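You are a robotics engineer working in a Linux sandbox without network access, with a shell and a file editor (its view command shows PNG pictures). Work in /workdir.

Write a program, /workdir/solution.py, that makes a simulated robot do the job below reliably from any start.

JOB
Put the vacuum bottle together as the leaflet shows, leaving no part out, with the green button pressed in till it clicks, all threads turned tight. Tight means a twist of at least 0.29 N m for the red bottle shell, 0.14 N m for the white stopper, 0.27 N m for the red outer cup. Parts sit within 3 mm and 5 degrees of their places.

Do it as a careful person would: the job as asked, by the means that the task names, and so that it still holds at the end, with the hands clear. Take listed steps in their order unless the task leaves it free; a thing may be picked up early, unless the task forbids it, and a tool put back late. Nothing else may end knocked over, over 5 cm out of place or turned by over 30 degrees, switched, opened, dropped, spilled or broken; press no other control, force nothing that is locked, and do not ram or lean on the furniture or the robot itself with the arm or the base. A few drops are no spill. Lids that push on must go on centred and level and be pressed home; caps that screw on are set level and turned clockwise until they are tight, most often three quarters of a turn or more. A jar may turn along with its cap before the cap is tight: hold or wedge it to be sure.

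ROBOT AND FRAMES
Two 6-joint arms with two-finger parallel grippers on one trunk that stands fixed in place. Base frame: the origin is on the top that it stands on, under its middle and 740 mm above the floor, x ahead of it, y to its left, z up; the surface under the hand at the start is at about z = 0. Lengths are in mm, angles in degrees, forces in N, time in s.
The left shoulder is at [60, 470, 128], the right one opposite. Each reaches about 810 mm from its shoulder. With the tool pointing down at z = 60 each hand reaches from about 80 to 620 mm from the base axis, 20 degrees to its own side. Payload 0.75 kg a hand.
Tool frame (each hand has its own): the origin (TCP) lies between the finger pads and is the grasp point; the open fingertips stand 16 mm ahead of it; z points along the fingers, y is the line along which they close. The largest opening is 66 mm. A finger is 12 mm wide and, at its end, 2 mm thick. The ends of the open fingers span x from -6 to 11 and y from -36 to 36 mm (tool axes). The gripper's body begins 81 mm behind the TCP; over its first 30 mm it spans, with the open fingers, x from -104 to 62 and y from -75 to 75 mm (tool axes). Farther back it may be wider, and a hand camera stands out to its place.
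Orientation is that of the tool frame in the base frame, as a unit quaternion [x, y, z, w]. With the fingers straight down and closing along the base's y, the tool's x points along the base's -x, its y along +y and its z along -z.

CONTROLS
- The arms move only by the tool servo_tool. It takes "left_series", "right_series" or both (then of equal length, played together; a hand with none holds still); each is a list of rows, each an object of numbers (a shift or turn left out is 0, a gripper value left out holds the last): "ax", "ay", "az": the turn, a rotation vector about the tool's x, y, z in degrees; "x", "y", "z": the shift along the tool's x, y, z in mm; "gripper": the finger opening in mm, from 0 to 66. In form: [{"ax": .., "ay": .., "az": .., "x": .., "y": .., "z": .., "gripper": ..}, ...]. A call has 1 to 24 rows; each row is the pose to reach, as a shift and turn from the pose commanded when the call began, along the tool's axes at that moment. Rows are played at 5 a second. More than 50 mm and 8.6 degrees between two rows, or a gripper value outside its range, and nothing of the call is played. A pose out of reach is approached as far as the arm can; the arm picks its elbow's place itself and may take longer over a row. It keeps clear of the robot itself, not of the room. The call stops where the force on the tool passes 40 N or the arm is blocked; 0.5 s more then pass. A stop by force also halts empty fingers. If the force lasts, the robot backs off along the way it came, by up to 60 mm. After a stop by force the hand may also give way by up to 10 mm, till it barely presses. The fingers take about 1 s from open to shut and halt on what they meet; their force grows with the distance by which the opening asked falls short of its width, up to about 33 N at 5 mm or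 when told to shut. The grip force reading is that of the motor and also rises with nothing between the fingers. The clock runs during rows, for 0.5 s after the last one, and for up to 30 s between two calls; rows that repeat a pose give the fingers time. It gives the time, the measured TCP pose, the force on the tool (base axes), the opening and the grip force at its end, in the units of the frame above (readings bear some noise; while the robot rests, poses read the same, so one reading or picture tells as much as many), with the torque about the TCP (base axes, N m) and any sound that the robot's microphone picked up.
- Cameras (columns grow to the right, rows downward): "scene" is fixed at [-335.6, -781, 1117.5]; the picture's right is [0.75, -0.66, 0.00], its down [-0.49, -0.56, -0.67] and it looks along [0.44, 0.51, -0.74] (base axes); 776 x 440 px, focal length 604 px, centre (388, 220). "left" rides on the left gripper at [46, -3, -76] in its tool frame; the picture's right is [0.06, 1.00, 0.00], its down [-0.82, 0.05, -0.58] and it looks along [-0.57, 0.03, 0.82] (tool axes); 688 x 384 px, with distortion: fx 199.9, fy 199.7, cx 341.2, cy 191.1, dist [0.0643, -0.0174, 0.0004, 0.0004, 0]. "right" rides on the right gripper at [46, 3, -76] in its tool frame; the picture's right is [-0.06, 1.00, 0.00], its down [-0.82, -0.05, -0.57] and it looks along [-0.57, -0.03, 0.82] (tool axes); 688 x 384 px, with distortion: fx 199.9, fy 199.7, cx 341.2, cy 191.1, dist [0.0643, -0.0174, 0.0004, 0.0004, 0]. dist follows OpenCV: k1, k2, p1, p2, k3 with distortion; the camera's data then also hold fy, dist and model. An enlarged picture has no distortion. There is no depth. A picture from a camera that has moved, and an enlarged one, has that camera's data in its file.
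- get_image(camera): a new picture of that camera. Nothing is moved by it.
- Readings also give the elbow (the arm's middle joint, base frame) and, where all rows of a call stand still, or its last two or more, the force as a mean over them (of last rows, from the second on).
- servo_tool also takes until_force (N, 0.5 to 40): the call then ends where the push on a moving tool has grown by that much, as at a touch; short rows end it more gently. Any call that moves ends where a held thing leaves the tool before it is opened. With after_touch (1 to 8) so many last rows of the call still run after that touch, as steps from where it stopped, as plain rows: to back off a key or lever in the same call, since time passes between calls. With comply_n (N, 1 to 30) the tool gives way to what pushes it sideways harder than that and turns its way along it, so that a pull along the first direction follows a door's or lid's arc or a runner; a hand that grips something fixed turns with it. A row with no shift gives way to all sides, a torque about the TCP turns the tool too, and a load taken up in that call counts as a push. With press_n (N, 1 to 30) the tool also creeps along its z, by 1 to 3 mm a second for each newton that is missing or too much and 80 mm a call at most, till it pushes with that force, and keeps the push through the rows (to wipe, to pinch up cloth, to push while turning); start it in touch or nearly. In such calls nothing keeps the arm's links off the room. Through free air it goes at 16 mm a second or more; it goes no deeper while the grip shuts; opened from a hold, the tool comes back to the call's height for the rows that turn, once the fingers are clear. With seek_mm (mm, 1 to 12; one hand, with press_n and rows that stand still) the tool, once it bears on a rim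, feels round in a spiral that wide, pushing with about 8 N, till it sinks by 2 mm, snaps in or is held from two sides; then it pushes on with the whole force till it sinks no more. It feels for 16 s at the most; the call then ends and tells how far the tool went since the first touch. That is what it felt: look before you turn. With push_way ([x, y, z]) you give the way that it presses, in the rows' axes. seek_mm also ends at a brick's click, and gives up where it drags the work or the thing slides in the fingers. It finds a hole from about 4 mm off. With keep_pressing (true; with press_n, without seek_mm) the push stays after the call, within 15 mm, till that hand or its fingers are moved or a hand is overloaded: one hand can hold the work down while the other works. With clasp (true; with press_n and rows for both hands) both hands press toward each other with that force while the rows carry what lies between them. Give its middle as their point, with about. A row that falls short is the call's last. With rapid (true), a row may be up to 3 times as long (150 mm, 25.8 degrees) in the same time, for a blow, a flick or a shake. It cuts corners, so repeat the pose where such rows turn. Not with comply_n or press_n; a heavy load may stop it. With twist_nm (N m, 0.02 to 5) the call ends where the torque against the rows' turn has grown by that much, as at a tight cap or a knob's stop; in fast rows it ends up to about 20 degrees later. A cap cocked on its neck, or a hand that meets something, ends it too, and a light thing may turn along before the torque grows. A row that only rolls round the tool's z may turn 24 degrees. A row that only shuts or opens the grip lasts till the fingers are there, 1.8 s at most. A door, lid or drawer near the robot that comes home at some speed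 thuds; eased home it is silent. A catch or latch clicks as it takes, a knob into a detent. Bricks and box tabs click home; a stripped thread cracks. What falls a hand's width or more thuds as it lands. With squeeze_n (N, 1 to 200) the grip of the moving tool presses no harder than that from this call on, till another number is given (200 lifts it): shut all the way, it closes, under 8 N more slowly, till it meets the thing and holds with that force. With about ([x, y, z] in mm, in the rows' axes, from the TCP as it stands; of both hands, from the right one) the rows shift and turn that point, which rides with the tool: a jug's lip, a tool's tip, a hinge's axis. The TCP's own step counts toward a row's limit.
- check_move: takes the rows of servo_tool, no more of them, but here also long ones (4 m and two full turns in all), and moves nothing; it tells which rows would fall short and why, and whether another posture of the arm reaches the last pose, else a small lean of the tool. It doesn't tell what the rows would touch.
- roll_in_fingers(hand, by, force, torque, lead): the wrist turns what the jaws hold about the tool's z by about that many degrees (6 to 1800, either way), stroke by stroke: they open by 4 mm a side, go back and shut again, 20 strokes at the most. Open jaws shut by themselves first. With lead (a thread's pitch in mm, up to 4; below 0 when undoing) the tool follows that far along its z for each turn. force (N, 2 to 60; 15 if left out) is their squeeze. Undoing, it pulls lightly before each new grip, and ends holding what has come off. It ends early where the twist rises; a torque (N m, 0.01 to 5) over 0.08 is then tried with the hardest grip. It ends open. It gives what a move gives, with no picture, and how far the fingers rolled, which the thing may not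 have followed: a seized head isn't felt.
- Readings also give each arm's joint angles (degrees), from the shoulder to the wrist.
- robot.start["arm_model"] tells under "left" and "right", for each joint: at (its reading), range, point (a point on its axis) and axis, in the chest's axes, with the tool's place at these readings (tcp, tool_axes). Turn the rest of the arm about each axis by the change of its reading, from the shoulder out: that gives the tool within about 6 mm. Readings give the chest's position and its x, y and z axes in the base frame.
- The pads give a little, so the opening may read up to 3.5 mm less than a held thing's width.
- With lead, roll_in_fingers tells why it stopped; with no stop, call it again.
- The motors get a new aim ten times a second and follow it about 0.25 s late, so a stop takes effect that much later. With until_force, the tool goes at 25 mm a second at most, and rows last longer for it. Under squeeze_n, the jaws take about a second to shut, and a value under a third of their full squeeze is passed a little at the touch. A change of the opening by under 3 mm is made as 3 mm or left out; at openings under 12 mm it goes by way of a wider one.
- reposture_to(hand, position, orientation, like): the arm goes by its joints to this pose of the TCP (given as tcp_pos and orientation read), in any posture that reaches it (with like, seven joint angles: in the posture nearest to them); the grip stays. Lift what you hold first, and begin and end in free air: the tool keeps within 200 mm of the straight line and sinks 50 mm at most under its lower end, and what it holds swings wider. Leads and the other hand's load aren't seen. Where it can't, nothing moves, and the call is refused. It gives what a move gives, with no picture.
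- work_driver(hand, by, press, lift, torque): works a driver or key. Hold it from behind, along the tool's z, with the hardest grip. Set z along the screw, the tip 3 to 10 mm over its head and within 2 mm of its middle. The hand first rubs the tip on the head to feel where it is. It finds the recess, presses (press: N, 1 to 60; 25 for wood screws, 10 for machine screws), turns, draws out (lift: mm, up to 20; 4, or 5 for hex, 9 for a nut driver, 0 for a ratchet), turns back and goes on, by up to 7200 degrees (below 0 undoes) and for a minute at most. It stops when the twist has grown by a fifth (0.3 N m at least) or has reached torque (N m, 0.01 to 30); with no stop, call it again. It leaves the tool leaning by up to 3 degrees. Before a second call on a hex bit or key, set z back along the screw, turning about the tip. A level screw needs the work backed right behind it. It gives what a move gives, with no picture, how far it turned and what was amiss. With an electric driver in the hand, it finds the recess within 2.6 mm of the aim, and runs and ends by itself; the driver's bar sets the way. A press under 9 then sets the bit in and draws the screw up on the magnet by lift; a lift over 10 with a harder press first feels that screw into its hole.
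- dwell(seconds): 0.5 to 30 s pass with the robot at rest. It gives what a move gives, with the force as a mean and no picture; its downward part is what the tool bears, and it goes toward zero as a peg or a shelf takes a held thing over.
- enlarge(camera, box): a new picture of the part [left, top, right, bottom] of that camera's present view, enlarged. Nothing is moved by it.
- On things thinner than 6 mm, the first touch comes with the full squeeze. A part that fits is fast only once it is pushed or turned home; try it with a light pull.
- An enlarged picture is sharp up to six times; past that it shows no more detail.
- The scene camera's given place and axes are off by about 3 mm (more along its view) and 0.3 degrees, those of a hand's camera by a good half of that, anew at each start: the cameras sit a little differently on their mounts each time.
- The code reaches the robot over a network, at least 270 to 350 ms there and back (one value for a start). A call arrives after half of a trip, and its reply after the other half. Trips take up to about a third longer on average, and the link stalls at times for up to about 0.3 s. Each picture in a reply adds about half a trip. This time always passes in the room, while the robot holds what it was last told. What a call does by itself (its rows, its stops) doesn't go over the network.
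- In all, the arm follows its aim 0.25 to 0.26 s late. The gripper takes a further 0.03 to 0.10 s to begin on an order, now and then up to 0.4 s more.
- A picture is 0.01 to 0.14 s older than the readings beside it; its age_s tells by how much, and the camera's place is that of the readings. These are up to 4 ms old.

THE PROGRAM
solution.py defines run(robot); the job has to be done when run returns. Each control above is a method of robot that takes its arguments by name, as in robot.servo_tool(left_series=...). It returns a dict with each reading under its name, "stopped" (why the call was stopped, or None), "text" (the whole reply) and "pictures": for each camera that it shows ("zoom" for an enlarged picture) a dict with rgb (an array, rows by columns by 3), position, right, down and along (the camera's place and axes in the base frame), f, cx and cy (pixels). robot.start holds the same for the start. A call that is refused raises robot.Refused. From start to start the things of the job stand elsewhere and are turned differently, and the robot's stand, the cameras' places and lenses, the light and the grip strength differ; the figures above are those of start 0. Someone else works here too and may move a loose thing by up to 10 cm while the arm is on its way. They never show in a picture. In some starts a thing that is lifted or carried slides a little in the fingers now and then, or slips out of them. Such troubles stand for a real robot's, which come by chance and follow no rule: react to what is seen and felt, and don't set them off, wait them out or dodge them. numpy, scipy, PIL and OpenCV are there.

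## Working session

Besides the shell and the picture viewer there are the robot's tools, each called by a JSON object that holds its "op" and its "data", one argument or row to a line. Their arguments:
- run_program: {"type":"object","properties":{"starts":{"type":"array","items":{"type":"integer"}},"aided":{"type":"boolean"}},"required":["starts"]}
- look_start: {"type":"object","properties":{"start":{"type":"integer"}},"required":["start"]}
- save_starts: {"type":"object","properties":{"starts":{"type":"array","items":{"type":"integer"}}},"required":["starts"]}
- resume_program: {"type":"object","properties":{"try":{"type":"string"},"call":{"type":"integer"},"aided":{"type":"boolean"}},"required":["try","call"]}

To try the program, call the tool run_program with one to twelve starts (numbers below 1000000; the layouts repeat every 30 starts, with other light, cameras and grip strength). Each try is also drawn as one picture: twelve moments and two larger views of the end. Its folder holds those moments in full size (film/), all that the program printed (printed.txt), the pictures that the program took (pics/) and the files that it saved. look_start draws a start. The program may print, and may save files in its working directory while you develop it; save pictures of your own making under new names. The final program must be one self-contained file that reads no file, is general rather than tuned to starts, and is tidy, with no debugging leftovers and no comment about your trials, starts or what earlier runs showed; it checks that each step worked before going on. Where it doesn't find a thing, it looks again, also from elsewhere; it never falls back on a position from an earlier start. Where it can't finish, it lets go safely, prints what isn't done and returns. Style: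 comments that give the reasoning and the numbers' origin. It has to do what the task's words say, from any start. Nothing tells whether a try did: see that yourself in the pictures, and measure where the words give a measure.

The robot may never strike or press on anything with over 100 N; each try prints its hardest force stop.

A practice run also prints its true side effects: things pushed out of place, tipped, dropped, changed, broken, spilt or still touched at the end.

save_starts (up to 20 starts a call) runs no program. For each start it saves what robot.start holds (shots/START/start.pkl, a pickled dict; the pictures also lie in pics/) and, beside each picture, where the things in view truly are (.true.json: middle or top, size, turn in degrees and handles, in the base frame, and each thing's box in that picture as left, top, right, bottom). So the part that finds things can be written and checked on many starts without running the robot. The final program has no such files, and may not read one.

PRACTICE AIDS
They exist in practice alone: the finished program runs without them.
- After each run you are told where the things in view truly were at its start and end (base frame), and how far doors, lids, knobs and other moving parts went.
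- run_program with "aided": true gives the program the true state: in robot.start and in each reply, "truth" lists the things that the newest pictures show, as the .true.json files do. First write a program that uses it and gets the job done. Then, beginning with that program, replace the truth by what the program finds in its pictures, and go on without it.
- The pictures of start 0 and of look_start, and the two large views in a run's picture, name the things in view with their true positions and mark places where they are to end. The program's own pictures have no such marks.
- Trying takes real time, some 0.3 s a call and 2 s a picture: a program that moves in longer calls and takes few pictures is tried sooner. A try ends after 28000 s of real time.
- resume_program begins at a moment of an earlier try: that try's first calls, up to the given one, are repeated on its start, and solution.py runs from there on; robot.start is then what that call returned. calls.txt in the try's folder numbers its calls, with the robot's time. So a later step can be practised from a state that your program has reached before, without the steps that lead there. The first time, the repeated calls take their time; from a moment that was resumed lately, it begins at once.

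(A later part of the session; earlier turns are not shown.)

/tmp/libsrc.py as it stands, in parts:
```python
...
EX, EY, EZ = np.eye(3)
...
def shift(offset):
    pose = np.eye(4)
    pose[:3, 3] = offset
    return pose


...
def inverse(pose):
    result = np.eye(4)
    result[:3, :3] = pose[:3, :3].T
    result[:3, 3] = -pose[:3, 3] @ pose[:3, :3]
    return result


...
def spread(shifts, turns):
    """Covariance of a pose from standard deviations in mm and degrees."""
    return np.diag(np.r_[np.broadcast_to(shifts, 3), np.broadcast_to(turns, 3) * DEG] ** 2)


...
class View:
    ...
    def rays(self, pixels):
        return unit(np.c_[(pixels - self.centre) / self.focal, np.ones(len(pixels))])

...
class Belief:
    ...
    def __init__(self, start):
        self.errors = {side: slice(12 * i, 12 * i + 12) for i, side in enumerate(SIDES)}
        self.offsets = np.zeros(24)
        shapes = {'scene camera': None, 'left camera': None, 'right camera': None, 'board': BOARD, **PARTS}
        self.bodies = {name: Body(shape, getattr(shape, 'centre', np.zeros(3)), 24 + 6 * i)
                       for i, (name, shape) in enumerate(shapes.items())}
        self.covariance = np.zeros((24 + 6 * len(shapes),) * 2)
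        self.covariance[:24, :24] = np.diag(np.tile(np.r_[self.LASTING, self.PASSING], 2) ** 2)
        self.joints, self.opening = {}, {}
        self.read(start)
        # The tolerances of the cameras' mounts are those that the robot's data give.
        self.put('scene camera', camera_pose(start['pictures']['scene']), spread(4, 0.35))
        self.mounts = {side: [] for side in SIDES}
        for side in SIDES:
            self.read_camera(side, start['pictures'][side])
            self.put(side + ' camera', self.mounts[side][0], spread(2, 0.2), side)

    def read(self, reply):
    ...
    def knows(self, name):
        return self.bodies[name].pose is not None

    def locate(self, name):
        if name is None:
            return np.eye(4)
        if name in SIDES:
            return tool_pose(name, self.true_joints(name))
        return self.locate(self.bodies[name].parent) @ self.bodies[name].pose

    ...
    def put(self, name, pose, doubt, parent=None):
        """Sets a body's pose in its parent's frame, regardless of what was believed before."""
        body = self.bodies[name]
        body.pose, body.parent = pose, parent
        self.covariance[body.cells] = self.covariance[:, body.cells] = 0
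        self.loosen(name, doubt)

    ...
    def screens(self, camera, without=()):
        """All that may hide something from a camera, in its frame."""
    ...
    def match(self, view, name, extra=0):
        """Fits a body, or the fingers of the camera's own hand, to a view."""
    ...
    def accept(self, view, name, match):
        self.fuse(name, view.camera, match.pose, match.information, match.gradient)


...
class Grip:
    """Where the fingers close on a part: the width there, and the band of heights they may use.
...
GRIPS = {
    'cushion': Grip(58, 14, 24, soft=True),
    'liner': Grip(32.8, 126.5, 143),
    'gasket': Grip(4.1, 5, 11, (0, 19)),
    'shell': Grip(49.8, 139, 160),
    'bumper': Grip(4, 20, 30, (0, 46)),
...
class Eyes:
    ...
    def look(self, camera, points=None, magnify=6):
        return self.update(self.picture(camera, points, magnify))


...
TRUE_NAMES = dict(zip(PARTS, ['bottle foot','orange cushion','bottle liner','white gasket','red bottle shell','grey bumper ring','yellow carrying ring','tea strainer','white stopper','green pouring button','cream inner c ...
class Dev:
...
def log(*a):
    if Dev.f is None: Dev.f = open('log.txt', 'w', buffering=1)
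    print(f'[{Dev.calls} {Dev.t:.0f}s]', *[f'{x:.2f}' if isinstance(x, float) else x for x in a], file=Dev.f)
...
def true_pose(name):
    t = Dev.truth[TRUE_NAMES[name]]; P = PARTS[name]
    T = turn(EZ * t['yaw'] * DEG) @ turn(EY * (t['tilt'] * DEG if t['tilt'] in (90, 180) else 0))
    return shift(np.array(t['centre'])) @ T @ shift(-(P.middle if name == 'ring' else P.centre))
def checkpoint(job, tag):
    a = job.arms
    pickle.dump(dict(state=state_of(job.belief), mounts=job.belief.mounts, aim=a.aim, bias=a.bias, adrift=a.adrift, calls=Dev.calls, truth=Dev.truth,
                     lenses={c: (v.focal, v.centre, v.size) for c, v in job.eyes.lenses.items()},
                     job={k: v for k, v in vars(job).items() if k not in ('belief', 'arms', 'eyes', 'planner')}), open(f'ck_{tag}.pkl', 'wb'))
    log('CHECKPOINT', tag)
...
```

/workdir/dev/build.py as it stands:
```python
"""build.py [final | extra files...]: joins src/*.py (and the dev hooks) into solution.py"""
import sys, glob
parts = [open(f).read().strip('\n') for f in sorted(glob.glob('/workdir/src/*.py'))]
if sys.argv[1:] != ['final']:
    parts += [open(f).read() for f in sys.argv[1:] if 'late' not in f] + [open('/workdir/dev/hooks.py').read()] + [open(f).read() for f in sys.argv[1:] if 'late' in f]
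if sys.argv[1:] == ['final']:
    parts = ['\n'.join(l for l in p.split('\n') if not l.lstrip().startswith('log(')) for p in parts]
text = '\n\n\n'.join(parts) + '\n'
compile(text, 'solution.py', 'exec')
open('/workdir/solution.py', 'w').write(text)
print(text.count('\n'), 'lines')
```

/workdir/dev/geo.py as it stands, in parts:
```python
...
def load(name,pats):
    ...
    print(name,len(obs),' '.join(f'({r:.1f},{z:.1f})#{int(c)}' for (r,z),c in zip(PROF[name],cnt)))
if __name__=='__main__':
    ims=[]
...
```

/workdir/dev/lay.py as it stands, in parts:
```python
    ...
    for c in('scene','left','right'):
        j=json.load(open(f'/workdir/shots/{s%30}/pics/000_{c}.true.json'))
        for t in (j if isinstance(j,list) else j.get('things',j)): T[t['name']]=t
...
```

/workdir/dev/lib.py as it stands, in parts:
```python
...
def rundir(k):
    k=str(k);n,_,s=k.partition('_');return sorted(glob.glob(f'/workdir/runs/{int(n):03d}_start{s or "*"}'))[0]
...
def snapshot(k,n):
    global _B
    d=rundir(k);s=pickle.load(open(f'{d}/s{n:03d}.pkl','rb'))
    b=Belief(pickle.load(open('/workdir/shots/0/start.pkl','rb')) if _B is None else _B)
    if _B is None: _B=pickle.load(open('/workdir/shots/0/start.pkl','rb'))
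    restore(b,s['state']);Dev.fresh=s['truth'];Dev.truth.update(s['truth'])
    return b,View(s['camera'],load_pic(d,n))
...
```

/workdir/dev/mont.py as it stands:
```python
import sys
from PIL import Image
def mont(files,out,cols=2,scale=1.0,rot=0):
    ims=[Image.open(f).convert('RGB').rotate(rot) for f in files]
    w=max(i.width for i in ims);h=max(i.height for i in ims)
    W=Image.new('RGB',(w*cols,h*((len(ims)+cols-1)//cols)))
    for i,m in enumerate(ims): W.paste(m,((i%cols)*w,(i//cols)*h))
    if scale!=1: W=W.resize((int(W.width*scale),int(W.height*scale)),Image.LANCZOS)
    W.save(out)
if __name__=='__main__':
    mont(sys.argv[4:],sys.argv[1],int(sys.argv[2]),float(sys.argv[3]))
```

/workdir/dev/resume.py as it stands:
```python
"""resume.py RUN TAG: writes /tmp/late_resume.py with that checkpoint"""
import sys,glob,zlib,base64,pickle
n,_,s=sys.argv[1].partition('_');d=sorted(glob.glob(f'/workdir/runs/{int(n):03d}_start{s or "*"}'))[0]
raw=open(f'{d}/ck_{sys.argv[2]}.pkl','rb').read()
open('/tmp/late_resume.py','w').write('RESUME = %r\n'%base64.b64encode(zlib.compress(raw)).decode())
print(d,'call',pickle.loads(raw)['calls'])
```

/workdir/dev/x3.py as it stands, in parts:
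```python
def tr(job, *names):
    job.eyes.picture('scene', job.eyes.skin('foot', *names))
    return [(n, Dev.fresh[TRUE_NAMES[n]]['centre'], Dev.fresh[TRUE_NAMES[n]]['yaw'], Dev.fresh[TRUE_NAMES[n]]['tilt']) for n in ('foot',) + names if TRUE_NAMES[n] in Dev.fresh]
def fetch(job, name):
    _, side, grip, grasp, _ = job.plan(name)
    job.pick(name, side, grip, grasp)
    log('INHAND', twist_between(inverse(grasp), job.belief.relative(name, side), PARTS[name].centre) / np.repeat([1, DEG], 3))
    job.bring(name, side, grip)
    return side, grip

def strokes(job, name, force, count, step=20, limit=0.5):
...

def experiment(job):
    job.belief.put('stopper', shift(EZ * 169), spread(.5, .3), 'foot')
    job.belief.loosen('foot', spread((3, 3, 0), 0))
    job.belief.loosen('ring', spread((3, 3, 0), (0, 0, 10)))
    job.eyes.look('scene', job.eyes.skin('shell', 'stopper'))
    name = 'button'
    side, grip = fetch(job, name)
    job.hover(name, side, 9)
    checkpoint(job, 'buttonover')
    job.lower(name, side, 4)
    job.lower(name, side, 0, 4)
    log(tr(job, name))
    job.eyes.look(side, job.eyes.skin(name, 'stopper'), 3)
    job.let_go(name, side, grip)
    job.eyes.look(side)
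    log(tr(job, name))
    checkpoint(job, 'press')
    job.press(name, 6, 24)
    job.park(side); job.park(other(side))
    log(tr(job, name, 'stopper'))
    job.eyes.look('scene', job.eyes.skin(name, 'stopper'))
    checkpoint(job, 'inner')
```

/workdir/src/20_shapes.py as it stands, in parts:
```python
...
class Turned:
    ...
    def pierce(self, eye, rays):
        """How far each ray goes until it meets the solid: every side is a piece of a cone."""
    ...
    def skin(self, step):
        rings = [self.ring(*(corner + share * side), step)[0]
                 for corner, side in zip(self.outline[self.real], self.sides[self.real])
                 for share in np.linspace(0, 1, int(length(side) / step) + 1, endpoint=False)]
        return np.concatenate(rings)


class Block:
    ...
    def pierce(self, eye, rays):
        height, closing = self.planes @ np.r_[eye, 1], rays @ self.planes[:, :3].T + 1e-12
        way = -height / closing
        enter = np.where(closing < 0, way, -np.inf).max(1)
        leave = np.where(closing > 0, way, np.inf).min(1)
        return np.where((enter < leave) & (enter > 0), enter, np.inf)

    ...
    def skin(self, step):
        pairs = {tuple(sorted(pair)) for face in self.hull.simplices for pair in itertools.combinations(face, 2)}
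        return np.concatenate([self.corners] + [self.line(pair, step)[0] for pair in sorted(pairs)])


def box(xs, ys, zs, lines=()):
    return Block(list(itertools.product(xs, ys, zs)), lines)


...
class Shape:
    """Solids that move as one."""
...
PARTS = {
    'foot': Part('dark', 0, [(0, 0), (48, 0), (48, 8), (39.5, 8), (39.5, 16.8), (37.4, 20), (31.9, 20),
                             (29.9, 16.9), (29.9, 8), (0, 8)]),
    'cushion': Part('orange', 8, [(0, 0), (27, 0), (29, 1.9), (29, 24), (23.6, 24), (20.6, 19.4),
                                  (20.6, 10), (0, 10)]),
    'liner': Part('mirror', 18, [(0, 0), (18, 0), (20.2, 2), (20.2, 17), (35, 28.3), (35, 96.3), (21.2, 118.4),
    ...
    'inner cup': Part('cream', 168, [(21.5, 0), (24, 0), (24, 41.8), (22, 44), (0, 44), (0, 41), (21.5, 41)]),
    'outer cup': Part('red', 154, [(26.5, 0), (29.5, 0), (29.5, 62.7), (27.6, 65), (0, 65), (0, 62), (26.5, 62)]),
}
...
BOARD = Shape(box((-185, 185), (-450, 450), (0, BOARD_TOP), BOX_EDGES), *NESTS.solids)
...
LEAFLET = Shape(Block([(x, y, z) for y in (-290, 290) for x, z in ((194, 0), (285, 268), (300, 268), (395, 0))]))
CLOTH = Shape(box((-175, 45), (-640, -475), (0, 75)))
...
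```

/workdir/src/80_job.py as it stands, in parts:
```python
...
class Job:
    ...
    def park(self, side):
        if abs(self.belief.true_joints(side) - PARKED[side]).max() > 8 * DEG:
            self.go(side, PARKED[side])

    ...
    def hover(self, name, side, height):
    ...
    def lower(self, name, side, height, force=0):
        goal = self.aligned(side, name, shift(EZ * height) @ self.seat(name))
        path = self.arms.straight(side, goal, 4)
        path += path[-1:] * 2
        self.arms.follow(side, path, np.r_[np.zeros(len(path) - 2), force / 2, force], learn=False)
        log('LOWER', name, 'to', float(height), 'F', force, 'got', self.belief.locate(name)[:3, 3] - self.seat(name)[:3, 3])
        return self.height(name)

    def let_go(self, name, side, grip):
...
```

View /tmp/a.png

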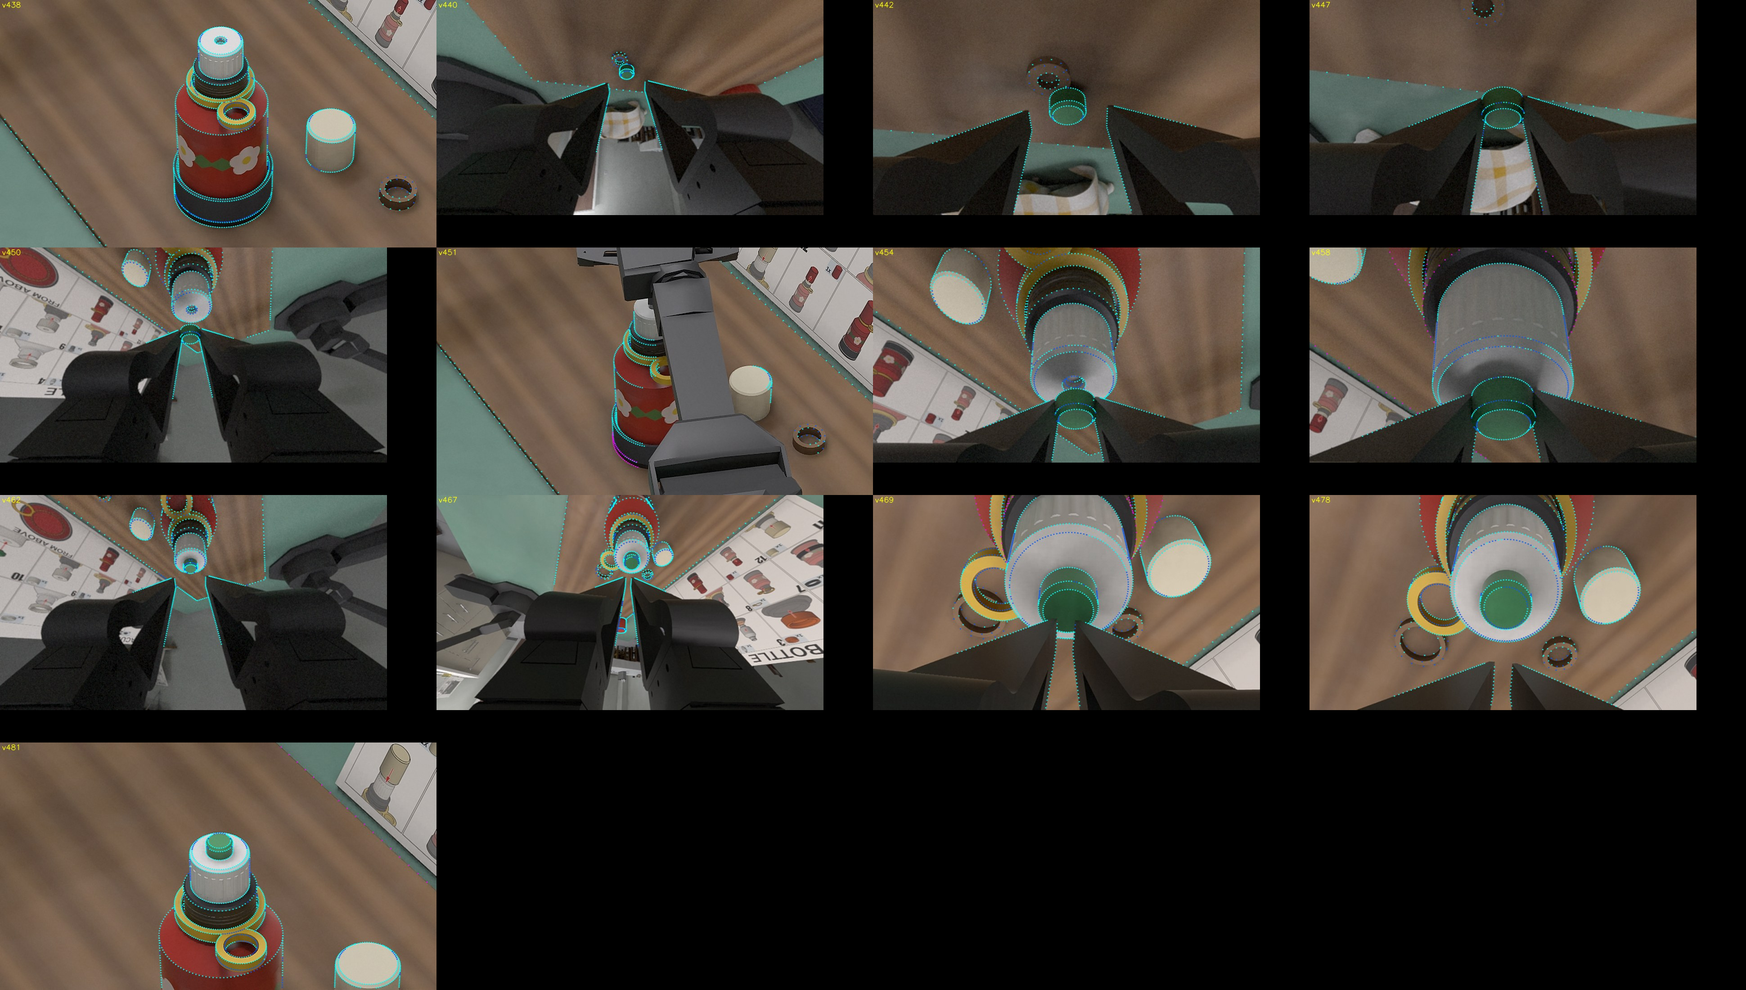

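```bash
cd /workdir; grep -h -o "heard: .*" runs/*/log.txt | sort | uniq -c; grep -l "heard" runs/*/log.txt; python3 - <<'E'
s=open('/workdir/dev/x3.py').read()
s=s[:s.index('def experiment')]+'''
def experiment(job):
    job.belief.put('button', shift(EZ * 193), spread(.3, .3), 'foot')
    name = 'inner cup'
    side, grip = fetch(job, name)
    job.hover(name, side, 44)
    job.hover(name, side, 34)
    checkpoint(job, 'innerover')
    job.lower(name, side, 22)
    job.lower(name, side, 8)
    log(tr(job, name))
    job.lower(name, side, 0, 4)
    log(tr(job, name))
    job.let_go(name, side, grip)
    job.eyes.look(side)
    log(tr(job, name))
    job.eyes.look('scene', job.eyes.skin(name, 'ring'))
    checkpoint(job, 'outer')
    name = 'outer cup'
    GRIPS[name] = Grip(59, 35, 62)
    side, grip = fetch(job, name)
    job.hover(name, side, 66)
    checkpoint(job, 'outerover')
    job.lower(name, side, 50)
    job.lower(name, side, 22)
    job.eyes.look(side)
    job.lower(name, side, 10)
    log(tr(job, name))
    job.lower(name, side, 3, 4)
    log(tr(job, name))
    job.let_go(name, side, grip)
    job.eyes.look(side)
    job.park(side)
    log(tr(job, name))
    job.eyes.look('scene', job.eyes.skin(name, 'ring'))
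    checkpoint(job, 'screw')
    strokes(job, name, 5, 4)
    job.park('left')
    log(tr(job, name, 'ring', 'shell'))
    job.eyes.look('scene', job.eyes.skin(name, 'ring'))
'''
open('/workdir/dev/x3.py','w').write(s)
E
python3 dev/resume.py 26 inner; python3 dev/build.py dev/x3.py /tmp/late_resume.py
```

```text
      1 heard: snap
runs/026_start7/log.txt
/workdir/runs/026_start7 call 481
1526 lines
```

{"op": "resume_program", "data": {
  "try": "runs/026_start7",
  "call": 481,
  "aided": true
}}

```text
start 7: the program ran to its end; ended at 1119 s after 163 calls; force stops 0; side effects: none; picture: runs/027_start7/film.png
truly, at the start (base frame, mm): orange cushion middle [208.0, 52.0, 20.0], turned 93.0 degrees; bottle liner middle [318.0, -110.0, 81.0], turned -90.0 degrees; white gasket middle [230.0, -268.0, 14.0], turned 5.0 degrees; grey bumper ring middle [464.0, -214.0, 23.0], turned 149.0 degrees; yellow carrying ring middle [433.0, 446.0, 12.0], turned -175.0 degrees; tea strainer middle [489.0, 149.0, 30.0], turned -81.0 degrees; cream inner cup middle [426.0, 43.0, 30.0], turned 99.0 degrees; red bottle shell middle [343.0, 223.0, 51.0], turned -5.0 degrees; white stopper middle [210.0, 342.0, 23.0], turned 178.0 degrees; green pouring button middle [309.0, -335.0, 15.0], turned 61.0 degrees; red outer cup middle [531.0, -359.0, 41.0], turned -68.0 degrees; bottle foot middle [308.0, 60.0, 18.0], turned -90.0 degrees; bottle work board middle [363.0, 60.0, 10.0], turned -90.0 degrees; leaflet middle [656.0, 60.0, 133.0], turned -90.0 degrees
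truly, at the end (base frame, mm): grey bumper ring middle [314.0, 63.0, 31.0], turned 154.0 degrees; yellow carrying ring middle [301.0, 56.0, 155.0], turned -149.0 degrees; cream inner cup middle [314.0, 63.0, 198.0], turned 137.0 degrees; red bottle shell middle [314.0, 63.0, 102.0], turned 1.0 degrees; white stopper middle [314.0, 63.0, 191.0], turned 105.0 degrees; red outer cup middle [314.0, 63.0, 191.0], turned -49.0 degrees; yellow teacloth middle [307.0, -504.0, 26.0], its own corners [[310.0, -473.0, 1.0], [400.0, -546.0, 1.0], [336.0, -447.0, 1.0], [192.0, -516.0, 1.0]], 17% lying open
```

```bash
cd /workdir && dev/P 27 "inner|outer" | awk '!/TURN/ || /foot/'; grep -h -o "heard: .*" runs/027_start7/log.txt; python3 dev/mont.py /tmp/a.png 5 0.36 runs/027_start7/v*.jpg
```

```text
[481 0s] PLAN inner cup 1.82 ('left',) (-15,)
[483 845s] + inner cup q0.80 vis1.00 n139 sur0.6 jump [ 0.2 0.2 -0.2] [-0. -0.1 0.1] err[ 0.3 -0.2 0.6] tilt 0.4/0
[485 847s] + inner cup q0.84 vis1.00 n310 sur0.5 jump [ 0. -0. -0.4] [-0.2 -0. -0.1] err[ 0.3 -0.2 0.6] tilt 0.4/0
[488 855s] GRIP inner cup 46.40
[490 857s] + inner cup q0.81 vis1.00 n395 sur0.6 jump [-0.8 0.4 0.7] [-0.1 -0.1 -0.1] err[-1.1 -0.5 -0.5] tilt 0.4/0
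[490 857s] INHAND [-0.75 0. -2.37 -0.19 -0.25 -0.21]
[490 857s] HOVER inner cup 0.07
[493 866s] + inner cup q0.82 vis1.00 n185 sur0.1 jump [ 0. 0. -0.] [-0. -0. -0.] err[-1. -0.2 1.2] tilt 0.3/0
[493 866s] + outer cup q0.75 vis0.77 n51 sur1.7 jump [-0.2 -1.5 1.1] [ 0.1 -0. 0.1] err[ 1.4 -1.1 -0.6] tilt 0.3/0
[494 866s] + inner cup q0.85 vis0.64 n101 sur1.1 jump [0.4 0.2 0. ] [-0.1 0.1 -0.1] err[-0.8 -0.5 1. ] tilt 0.3/0
[494 866s] MISS [ 0.48 2.03 -14.55] [ 0.22 0.27 -0. ] sd [0.28 0.26 0.27]
[499 873s] + inner cup q0.80 vis1.00 n289 sur0.5 jump [-0.1 -0.1 -0.2] [ 0.1 -0. -0. ] err[-0.4 -0.6 0.3] tilt 0.2/0
[499 873s] + outer cup q0.72 vis0.88 n58 sur1.0 jump [-0.3 -0.6 0.5] [ 0.1 -0. 0.1] err[ 1.4 -1.1 -0.6] tilt 0.3/0
[499 873s] MISS [0.19 0.04 0.15] [-0.16 -0.04 0. ] sd [0.26 0.24 0.34]
[499 873s] MISS [ 0.19 0.04 -9.85] [-0.16 -0.04 0. ] sd [0.26 0.24 0.34]
[501 875s] + inner cup q0.80 vis1.00 n289 sur0.4 jump [-0.1 -0. -0.1] [ 0.1 -0. -0. ] err[-0.7 -0.1 0.3] tilt 0.1/0
[501 875s] + outer cup q0.74 vis0.94 n62 sur0.8 jump [-0.3 -0.4 0.3] [ 0. -0. 0.] err[ 1.4 -1.1 -0.7] tilt 0.3/0
[501 875s] MISS [ 0.5 -0.49 -0.81] [ 0.01 0.06 -0. ] sd [0.24 0.22 0.32]
[501 875s] CHECKPOINT innerover
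[502 878s] LOWER inner cup to 22.00 F 0 got [-0.49 -0.37 24.17]
[503 880s] LOWER inner cup to 8.00 F 0 got [-0.43 -0.34 9. ]
[504 880s] [('foot', [310.0, 62.0, 18.0], -106.0, 0), ('inner cup', [310.0, 62.0, 207.0], 180.0, 0)]
[505 883s] LOWER inner cup to 0.00 F 4 got [-1. -0.22 0.22]
[506 883s] [('foot', [310.0, 62.0, 18.0], -106.0, 0), ('inner cup', [309.0, 62.0, 198.0], 180.0, 0)]
[510 889s] + inner cup q0.88 vis1.00 n139 sur0.7 jump [ 0.6 0.8 -1.3] [-0.3 0.2 0.2] err[-0.5 -0. 1.8] tilt 0.0/0
[510 889s] + outer cup q0.69 vis1.00 n66 sur0.5 jump [-0.1 -0.4 0.5] [ 0. -0. 0.] err[ 1.4 -1.1 -0.7] tilt 0.3/0
[511 889s] [('foot', [310.0, 61.0, 18.0], -106.0, 0), ('inner cup', [309.0, 62.0, 198.0], 180.0, 0)]
[512 889s] + inner cup q0.81 vis0.95 n262 sur1.7 jump [ 0.7 0.9 -0.3] [-0.1 0.1 -0.1] err[-0.2 -0.6 0.9] tilt 0.1/0
[512 889s] CHECKPOINT outer
[512 889s] PLAN outer cup 4.16 ('right',) (-30,)
[515 900s] + outer cup q0.77 vis1.00 n159 sur1.7 jump [ 3.6 -0.4 -0.5] [0.3 0.3 0.1] err[ 1.6 -1. -0.7] tilt 0.3/0
[517 902s] + outer cup q0.76 vis1.00 n345 sur1.0 jump [ 0.2 0.3 -0.8] [ 0.2 -0.1 0.1] err[ 1.6 -1. -0.7] tilt 0.3/0
[521 910s] GRIP outer cup 57.20
[523 913s] + outer cup q0.63 vis1.00 n416 sur1.2 jump [-1.4 1.1 -1.6] [ 0. -0.1 -0. ] err[1.1 2. 0.1] tilt 0.2/0
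[523 913s] INHAND [-0.11 0.01 -1.03 -0.74 -0.13 -0.37]
[523 913s] HOVER outer cup 0.88
[526 920s] + outer cup q0.74 vis1.00 n215 sur0.2 jump [-0. -0.1 0.1] [-0.1 -0. -0.1] err[-0.4 0.2 1.1] tilt 0.1/0
[526 920s] + inner cup q0.65 vis0.46 n58 sur2.1 jump [0.1 0.2 0.6] [ 0.4 0.1 -0.1] err[-0. -0.3 0.9] tilt 0.4/0
[527 920s] + inner cup q0.88 vis0.34 n48 sur0.4 jump [-0. 0.1 0. ] [-0.1 -0. 0. ] err[-0.1 -0.3 0.8] tilt 0.4/0
[527 920s] MISS [ 1.34 0.11 -15.13] [-0.11 0.04 -0. ] sd [0.41 0.36 0.58]
[529 923s] + outer cup q0.72 vis1.00 n345 sur0.4 jump [-0.1 0. -0.1] [0. 0. 0.1] err[0.2 0.5 1.2] tilt 0.3/0
[529 923s] + inner cup q0.73 vis0.26 n55 sur0.9 jump [0.2 0. 0.6] [0.1 0. 0. ] err[-0. -0.2 0.8] tilt 0.5/0
[529 923s] MISS [-0.41 -0.15 -2.21] [-0.19 0.25 0. ] sd [0.36 0.3 0.48]
[529 923s] CHECKPOINT outerover
[530 926s] LOWER outer cup to 50.00 F 0 got [ 0.02 -0.19 51.41]
[531 929s] LOWER outer cup to 22.00 F 0 got [ 0.58 0.77 22.79]
[532 929s] + outer cup q0.70 vis1.00 n215 sur0.3 jump [ 0. -0.1 -0. ] [ 0.1 0. -0. ] err[-0.5 -0.3 1.4] tilt 0.3/0
[533 932s] LOWER outer cup to 10.00 F 0 got [ 1.83 -0.08 12.39]
[534 932s] [('foot', [310.0, 61.0, 18.0], -106.0, 0), ('outer cup', [312.0, 61.0, 207.0], 0.0, 0)]
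[535 935s] LOWER outer cup to 3.00 F 4 got [ 0.47 -0.8 3.47]
[536 935s] [('foot', [310.0, 61.0, 18.0], -106.0, 0), ('outer cup', [311.0, 61.0, 197.0], 0.0, 0)]
[540 940s] + outer cup q0.70 vis1.00 n157 sur0.9 jump [1.4 0.4 0.9] [-0.4 0.2 0.3] err[0.4 0.6 1.1] tilt 0.1/0
[543 949s] [('outer cup', [310.0, 61.0, 197.0], 0.0, 0)]
[544 949s] + outer cup q0.76 vis1.00 n348 sur0.4 jump [ 0. 0.1 -1.7] [-0.2 0. 0. ] err[0.3 0.3 1.2] tilt 0.2/0
[544 949s] CHECKPOINT screw
[546 955s] + outer cup q0.65 vis1.00 n171 sur1.2 jump [-0.6 -0.3 -0. ] [-0.1 -0.2 -0.2] err[0.3 0.2 1.2] tilt 0.1/0
[548 957s] + outer cup q0.69 vis1.00 n392 sur0.4 jump [ 0. 0.2 -0. ] [-0.1 0.1 0.1] err[0.2 0.1 1.4] tilt 0.1/0
[551 964s] GRIP outer cup 56.80
[556 972s] TURN 80 h 2.48 M 0.07 lag 0.62 F [-1.1, 2.0, 9.2] [('foot', [310.0, 61.0, 18.0], -106.0, 0), ('outer cup', [310.0, 61.0, 197.0], -80.0, 0)]
[561 979s] TURN 160 h 2.01 M 0.06 lag 0.35 F [0.3, -0.3, 10.2] [('foot', [310.0, 62.0, 18.0], -106.0, 0), ('outer cup', [310.0, 62.0, 196.0], -160.0, 0)]
[566 987s] TURN 240 h 1.27 M 0.10 lag 0.29 F [2.2, -1.3, 12.7] [('foot', [310.0, 61.0, 18.0], -106.0, 0), ('outer cup', [310.0, 61.0, 195.0], 120.0, 0)]
[571 995s] TURN 320 h 0.48 M 0.08 lag 0.34 F [1.6, -3.1, 13.5] [('foot', [310.0, 61.0, 18.0], -107.0, 0), ('outer cup', [310.0, 61.0, 195.0], 40.0, 0)]
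[578 1013s] + outer cup q0.63 vis1.00 n173 sur1.0 jump [0.9 2.2 1.4] [-0.3 0.4 0.3] err[0.4 0.4 0. ] tilt 0.4/0
[580 1014s] + outer cup q0.72 vis1.00 n391 sur0.9 jump [-0.1 -0. -0.5] [ 0.2 -0.2 -0.1] err[ 0.4 -0.1 0.1] tilt 0.1/0
[586 1025s] GRIP outer cup 57.60
[591 1032s] TURN 80 h -0.71 M 0.09 lag 0.50 F [0.0, 0.0, 10.2] [('foot', [310.0, 61.0, 18.0], -107.0, 0), ('outer cup', [310.0, 61.0, 194.0], -39.0, 0)]
[596 1040s] TURN 160 h -1.36 M 0.08 lag 0.24 F [-0.5, 1.4, 8.5] [('foot', [310.0, 61.0, 18.0], -107.0, 0), ('outer cup', [310.0, 61.0, 193.0], -119.0, 0)]
[601 1048s] TURN 240 h -2.65 M 0.10 lag 0.16 F [0.4, -0.1, 11.3] [('foot', [310.0, 61.0, 18.0], -107.0, 0), ('outer cup', [310.0, 61.0, 193.0], 162.0, 0)]
[606 1056s] TURN 320 h -3.13 M 0.12 lag 0.53 F [0.2, 1.2, 7.8] [('foot', [310.0, 61.0, 18.0], -108.0, 0), ('outer cup', [310.0, 60.0, 192.0], 82.0, 0)]
[613 1074s] + outer cup q0.63 vis1.00 n170 sur0.9 jump [ 0.2 1.5 -0.8] [ 0.5 -0.7 -0.5] err[ 1.5 -0.5 0.5] tilt 0.7/0
[615 1076s] + outer cup q0.67 vis1.00 n392 sur1.8 jump [ 0.5 0.7 -0.1] [-0.4 0.5 0.4] err[ 1.1 -0.7 0.3] tilt 0.3/0
[617 1082s] GRIP outer cup 57.60
[622 1089s] TURN 80 h -3.14 M 0.08 lag 0.21 F [-1.1, 0.0, 7.8] [('foot', [310.0, 61.0, 18.0], -108.0, 0), ('outer cup', [310.0, 61.0, 192.0], 3.0, 0)]
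[624 1092s] TURN 100 h -5.34 M 0.38 lag 1.00 F [-3.2, 2.9, 7.1] [('foot', [309.0, 62.0, 18.0], -111.0, 0), ('outer cup', [309.0, 62.0, 191.0], -10.0, 0)]
[626 1094s] TURN 106 h -5.69 M 0.56 lag 1.18 F [-2.5, 0.9, 9.5] [('foot', [311.0, 63.0, 18.0], -116.0, 0), ('outer cup', [311.0, 63.0, 191.0], -15.0, 0)]
[628 1096s] TURN 112 h -5.77 M 0.67 lag 1.77 F [-2.9, 3.4, 9.5] [('foot', [312.0, 63.0, 18.0], -120.0, 0), ('outer cup', [312.0, 63.0, 191.0], -19.0, 0)]
[630 1099s] TURN 118 h -5.92 M 0.69 lag 1.34 F [1.5, -0.6, 12.1] [('foot', [313.0, 63.0, 18.0], -126.0, 0), ('outer cup', [313.0, 63.0, 191.0], -25.0, 0)]
[632 1101s] TURN 124 h -5.92 M 0.57 lag 1.22 F [0.2, -0.1, 8.9] [('foot', [314.0, 63.0, 18.0], -132.0, 0), ('outer cup', [314.0, 63.0, 191.0], -31.0, 0)]
[634 1103s] TURN 130 h -5.99 M 0.67 lag 1.59 F [-1.2, 2.9, 8.7] [('foot', [313.0, 63.0, 18.0], -137.0, 0), ('outer cup', [313.0, 63.0, 191.0], -37.0, 0)]
[636 1106s] TURN 136 h -6.08 M 0.70 lag 1.65 F [-2.6, 3.2, 9.3] [('foot', [313.0, 64.0, 18.0], -143.0, 0), ('outer cup', [313.0, 63.0, 191.0], -43.0, 0)]
[638 1108s] TURN 142 h -6.01 M 0.60 lag 1.21 F [1.2, -1.2, 10.1] [('foot', [314.0, 63.0, 18.0], -149.0, 0), ('outer cup', [314.0, 63.0, 191.0], -49.0, 0)]
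[643 1118s] [('outer cup', [314.0, 63.0, 191.0], -49.0, 0), ('ring', [301.0, 56.0, 155.0], -149.0, 0), ('shell', [314.0, 63.0, 102.0], 1.0, 0)]
[644 1118s] + outer cup q0.76 vis0.82 n285 sur0.6 jump [-1.6 -1.1 1.6] [ 0.5 -0.2 0.3] err[ 1.6 3.3 -1.6] tilt 0.3/0
[644 1118s] END cpu 10.55
```

View /workdir/runs/027_start7/film.png

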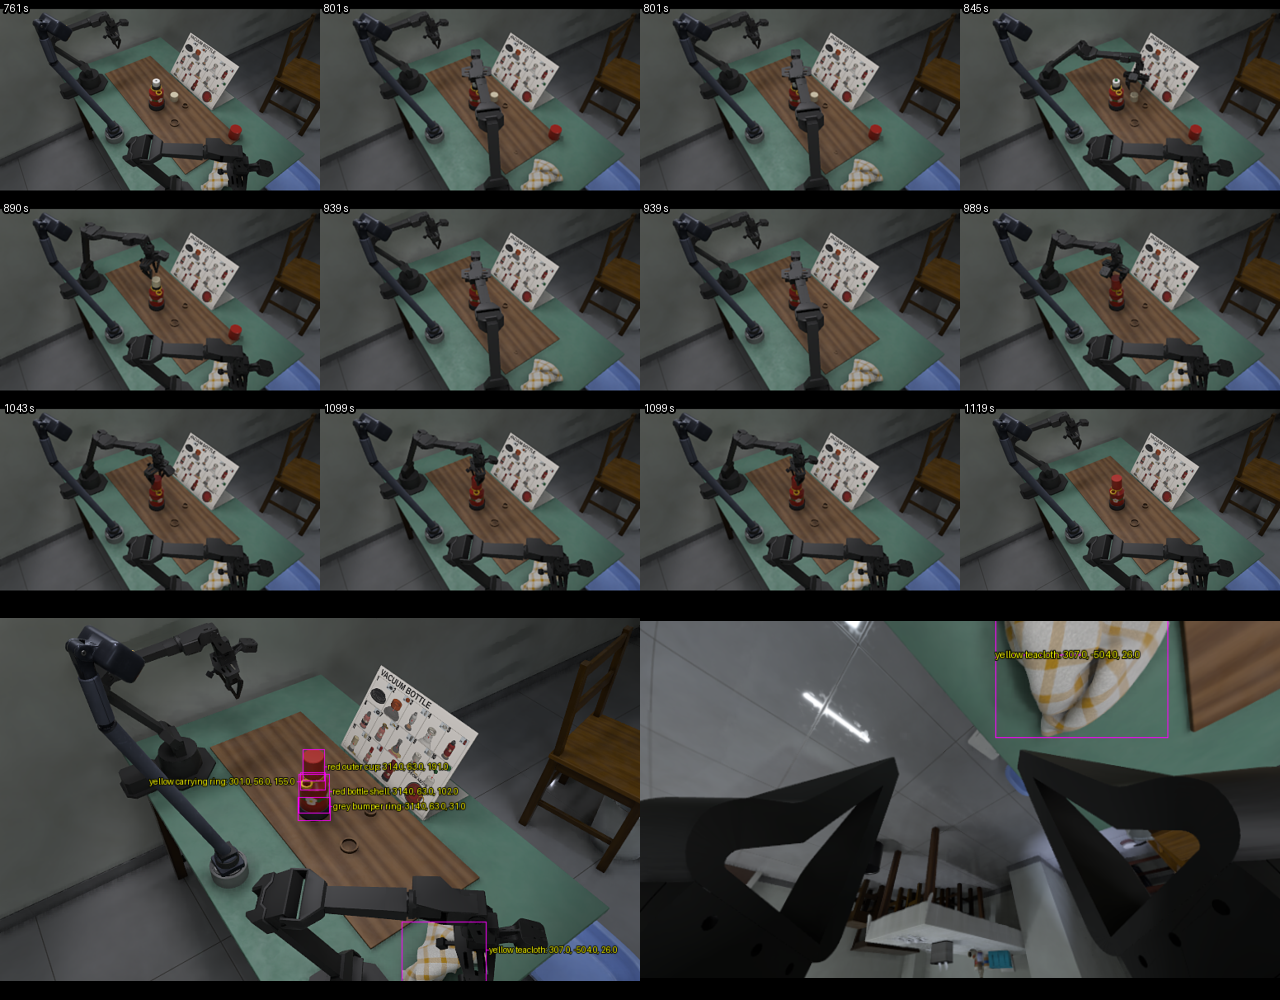

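```bash
cd /workdir
sed -i "s/'outer cup': Part('red', 154/'outer cup': Part('red', 151/" src/20_shapes.py
cat > dev/col.py <<'E'
import sys; sys.path.insert(0,'/workdir/dev')
from lib import *
def truth_of(s):
    T={}
    for c in('scene','left','right'):
        for t in json.load(open(f'/workdir/shots/{s%30}/pics/000_{c}.true.json'))['things']: T[t['name']]=t
    return T
def seeded(s):
    st=pickle.load(open(f'/workdir/shots/{s}/start.pkl','rb'));b=Belief(st);Dev.truth=truth_of(s);Dev.fresh=Dev.truth
    c=Dev.truth['bottle work board']['centre'];b.put('board',shift([c[0],c[1],0]),spread(.3,.02))
    for n in PARTS:
        if TRUE_NAMES[n] in Dev.truth: b.put(n,true_pose(n),spread(.5,.1))
    return b,View('scene camera',st['pictures']['scene'])
def labels(b,v,step=1):
    ys,xs=np.mgrid[0:v.size[1]:step,0:v.size[0]:step];rays=v.rays(np.c_[xs.ravel(),ys.ravel()]);into=inverse(b.locate(v.camera))
    B=b.locate('board')
    items=[('table',Shape(box((-430,370),(-680,600),(-9,0)),step=500),into@B),('wood',Shape(BOARD.solids[0],step=300),into@B),('x',LEAFLET,into@B),('x',CLOTH,into@B)]
    items+=[(n,PARTS[n],into@b.locate(n)) for n in PARTS if b.knows(n)]+[('x',s,p) for s,p in b.screens(v.camera,list(PARTS))]
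    W=np.array([s.pierce(inverse(p)[:3,3],rays@p[:3,:3]) for _,s,p in items]);k=W.argmin(0);names=np.array([i[0] for i in items])[k];names[~np.isfinite(W.min(0))]='x'
    return names.reshape(xs.shape)
def collect(b,v,step,er):
    L=labels(b,v,step);img=v.log[::step,::step];out={}
    for n in set(L.ravel())-{'x'}:
        m=cv2.erode(np.uint8(L==n),np.ones((er,er),np.uint8))>0
        if m.sum()>5: out[n]=img[m][np.random.permutation(m.sum())[:600]]
    return out
if __name__=='__main__':
    R=[]
    for s in range(30):
        b,v=seeded(s)
        for n in ['board','shell','foot','cushion','bumper','outer cup']:
            if b.knows(n):
                m=b.match(v,n)
                if m.quality>.5: b.accept(v,n,m)
        R.append((f'shot{s}','scene',collect(b,v,1,3)))
    for r in ('10','12_12','12_7','14_7','14_12','15','18','22','23','26','27'):
        fs=sorted(glob.glob(rundir(r)+'/s[0-9]*.pkl'))
        for f in fs[4::3]:
            try: b,v=snapshot(r,int(os.path.basename(f)[1:4]))
            except Exception as e: continue
            R.append((r+f[-8:-4],v.camera,collect(b,v,3,5)))
    pickle.dump(R,open('/tmp/col.pkl','wb'))
E
python3 dev/col.py && python3 - <<'E'
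import pickle,numpy as np
np.set_printoptions(precision=2,suppress=True,linewidth=200)
R=pickle.load(open('/tmp/col.pkl','rb'))
M=np.array([[1/3,1/3,1/3],[1,-1,0],[0,-1,1]]).T
print(len(R))
for tag,c,d in R[:30:3]+R[30::12]:
    if 'wood' in d: print(tag,c,np.exp(np.median(d['wood'],0))-20, np.exp(np.median(d['table'],0))-20 if 'table' in d else '')
A={}
for tag,c,d in R:
    if 'wood' in d and len(d['wood'])>300:
        w=np.median(d['wood'],0)
        for n,x in d.items(): A.setdefault(n,[]).append(((x-w)@M)[np.random.randint(len(x),size=100)])
for n,x in A.items():
    x=np.concatenate(x);print(f'{n:10s}',len(x)//100,*[np.percentile(x[:,i],[10,50,90]) for i in range(3)])
E
```

```text
61
shot0 scene [98.42 76.15 53.93] [ 87.57 124.22 104.71]
shot3 scene [91.97 67.42 48.83] [ 81.03 107.91  92.43]
shot6 scene [94.51 70.88 52.61] [ 84.12 116.18 102.33]
shot9 scene [93.14 72.86 49.91] [ 81.9  117.39  96.67]
shot12 scene [93.81 70.48 51.63] [ 80.07 110.61  96.35]
shot15 scene [70.6  58.45 42.97] [63.5  96.97 84.87]
shot18 scene [95.56 72.47 52.91] [ 87.04 120.31 103.  ]
shot21 scene [96.94 73.42 48.78] [ 88.91 122.87  97.15]
shot24 scene [107.58  79.36  57.43] [ 93.05 121.83 106.68]
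shot27 scene [105.5   80.22  58.91] [ 88.19 117.34 101.23]
14_7s011 left camera [103.28  76.91  58.05] [ 95.11 122.34 108.91]
15s061 right camera [119.47  88.55  63.34] [ 84.23 113.21  99.1 ]
27s494 scene camera [90.95 69.07 51.92] [ 78.81 107.76  96.54]
outer cup  36 [-0.64 -0.26 -0.08] [0.37 0.71 0.85] [0.01 0.11 0.18]
bumper     34 [-1.   -0.81 -0.59] [-0.23 -0.19 -0.13] [0.17 0.22 0.25]
cushion    39 [-0.66 -0.18  0.14] [0.3  0.36 0.47] [-0.44 -0.31 -0.2 ]
wood       61 [-0.18  0.    0.12] [-0.02 -0.    0.02] [-0.04 -0.    0.04]
shell      52 [-0.92 -0.43  0.04] [-0.2  0.6  0.8] [0.02 0.13 0.23]
stopper    41 [0.16 0.62 0.9 ] [-0.26 -0.21 -0.19] [0.16 0.2  0.22]
inner cup  39 [0.01 0.59 0.82] [-0.19 -0.17 -0.11] [0.03 0.08 0.1 ]
liner      33 [-0.61 -0.2   0.26] [-0.31 -0.18  0.04] [-0.11  0.12  0.22]
ring       34 [-0.41 -0.07  0.32] [-0.03  0.01  0.04] [-0.71 -0.53 -0.36]
button     26 [-0.53 -0.02  0.16] [-0.79 -0.69 -0.56] [-0.19 -0.14 -0.1 ]
foot       35 [-1.01 -0.54 -0.31] [-0.23 -0.2  -0.15] [0.19 0.24 0.27]
table      57 [0.1  0.26 0.38] [-0.5  -0.47 -0.44] [0.1  0.12 0.14]
strainer   32 [-0.8  -0.24  0.19] [-0.23 -0.19 -0.08] [0.09 0.2  0.25]
gasket     19 [-0.17  0.19  0.59] [-0.22 -0.19 -0.13] [0.09 0.18 0.2 ]
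```

```bash
cd /workdir && python3 - <<'E'
import pickle,numpy as np
np.set_printoptions(precision=2,suppress=True,linewidth=200)
R=pickle.load(open('/tmp/col.pkl','rb'));W=np.array([96,72,52.])
A={}
for tag,c,d in R:
    if 'wood' in d and len(d['wood'])>300:
        w=np.exp(np.median(d['wood'],0))-20
        for n,x in d.items(): A.setdefault(n,[]).append(((np.exp(x)-20)/w*W)[np.random.randint(len(x),size=100)])
for n,x in A.items():
    x=np.concatenate(x);u=x/np.linalg.norm(x,axis=1)[:,None];c=np.median(u,0);c/=np.linalg.norm(c)
    for _ in range(5):
        ang=np.degrees(np.arccos(np.clip(u@c,-1,1)));c=u[ang<np.percentile(ang,60)].mean(0);c/=np.linalg.norm(c)
    k=x@c
    print(f'{n:10s}',c,'len',np.percentile(k[ang<8],[1,5,50,95,99]).round(),'ang',np.percentile(ang,[50,75,90,97]))
E
```

```text
outer cup  [0.95 0.25 0.19] len [ 58.  69. 123. 166. 171.] ang [ 2.36  4.78 11.91 34.4 ]
bumper     [0.6  0.57 0.56] len [18. 22. 37. 67. 93.] ang [1.76 3.76 6.63 9.7 ]
cushion    [0.88 0.43 0.2 ] len [ 57.  66. 148. 199. 210.] ang [ 2.69  5.37  7.86 10.75]
wood       [0.73 0.55 0.4 ] len [ 73.  93. 131. 157. 168.] ang [0.85 1.37 1.97 2.78]
shell      [0.94 0.26 0.2 ] len [ 23.  57. 105. 157. 169.] ang [ 5.28 22.8  34.04 35.41]
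stopper    [0.6  0.58 0.55] len [ 95. 139. 260. 364. 378.] ang [0.81 1.46 2.32 3.56]
inner cup  [0.64 0.59 0.49] len [ 99. 118. 251. 336. 358.] ang [0.88 2.63 3.8  5.29]
liner      [0.59 0.6  0.54] len [ 11.  32. 108. 225. 325.] ang [ 4.97 14.2  16.52 18.44]
ring       [0.79 0.59 0.19] len [ 71.  83. 135. 230. 245.] ang [2.14 3.55 5.67 8.24]
button     [0.42 0.77 0.48] len [ 52.  58. 131. 169. 176.] ang [1.81 3.49 5.73 7.28]
foot       [0.59 0.57 0.57] len [ 12.  19.  59.  90. 136.] ang [1.1  2.39 4.46 8.09]
table      [0.49 0.66 0.57] len [106. 134. 172. 206. 217.] ang [0.72 1.12 1.6  2.06]
strainer   [0.6  0.58 0.55] len [ 11.  23.  93. 184. 239.] ang [ 2.12  4.69  7.9  11.37]
gasket     [0.61 0.58 0.54] len [ 73.  94. 162. 287. 310.] ang [ 0.85  2.    4.77 12.5 ]
```

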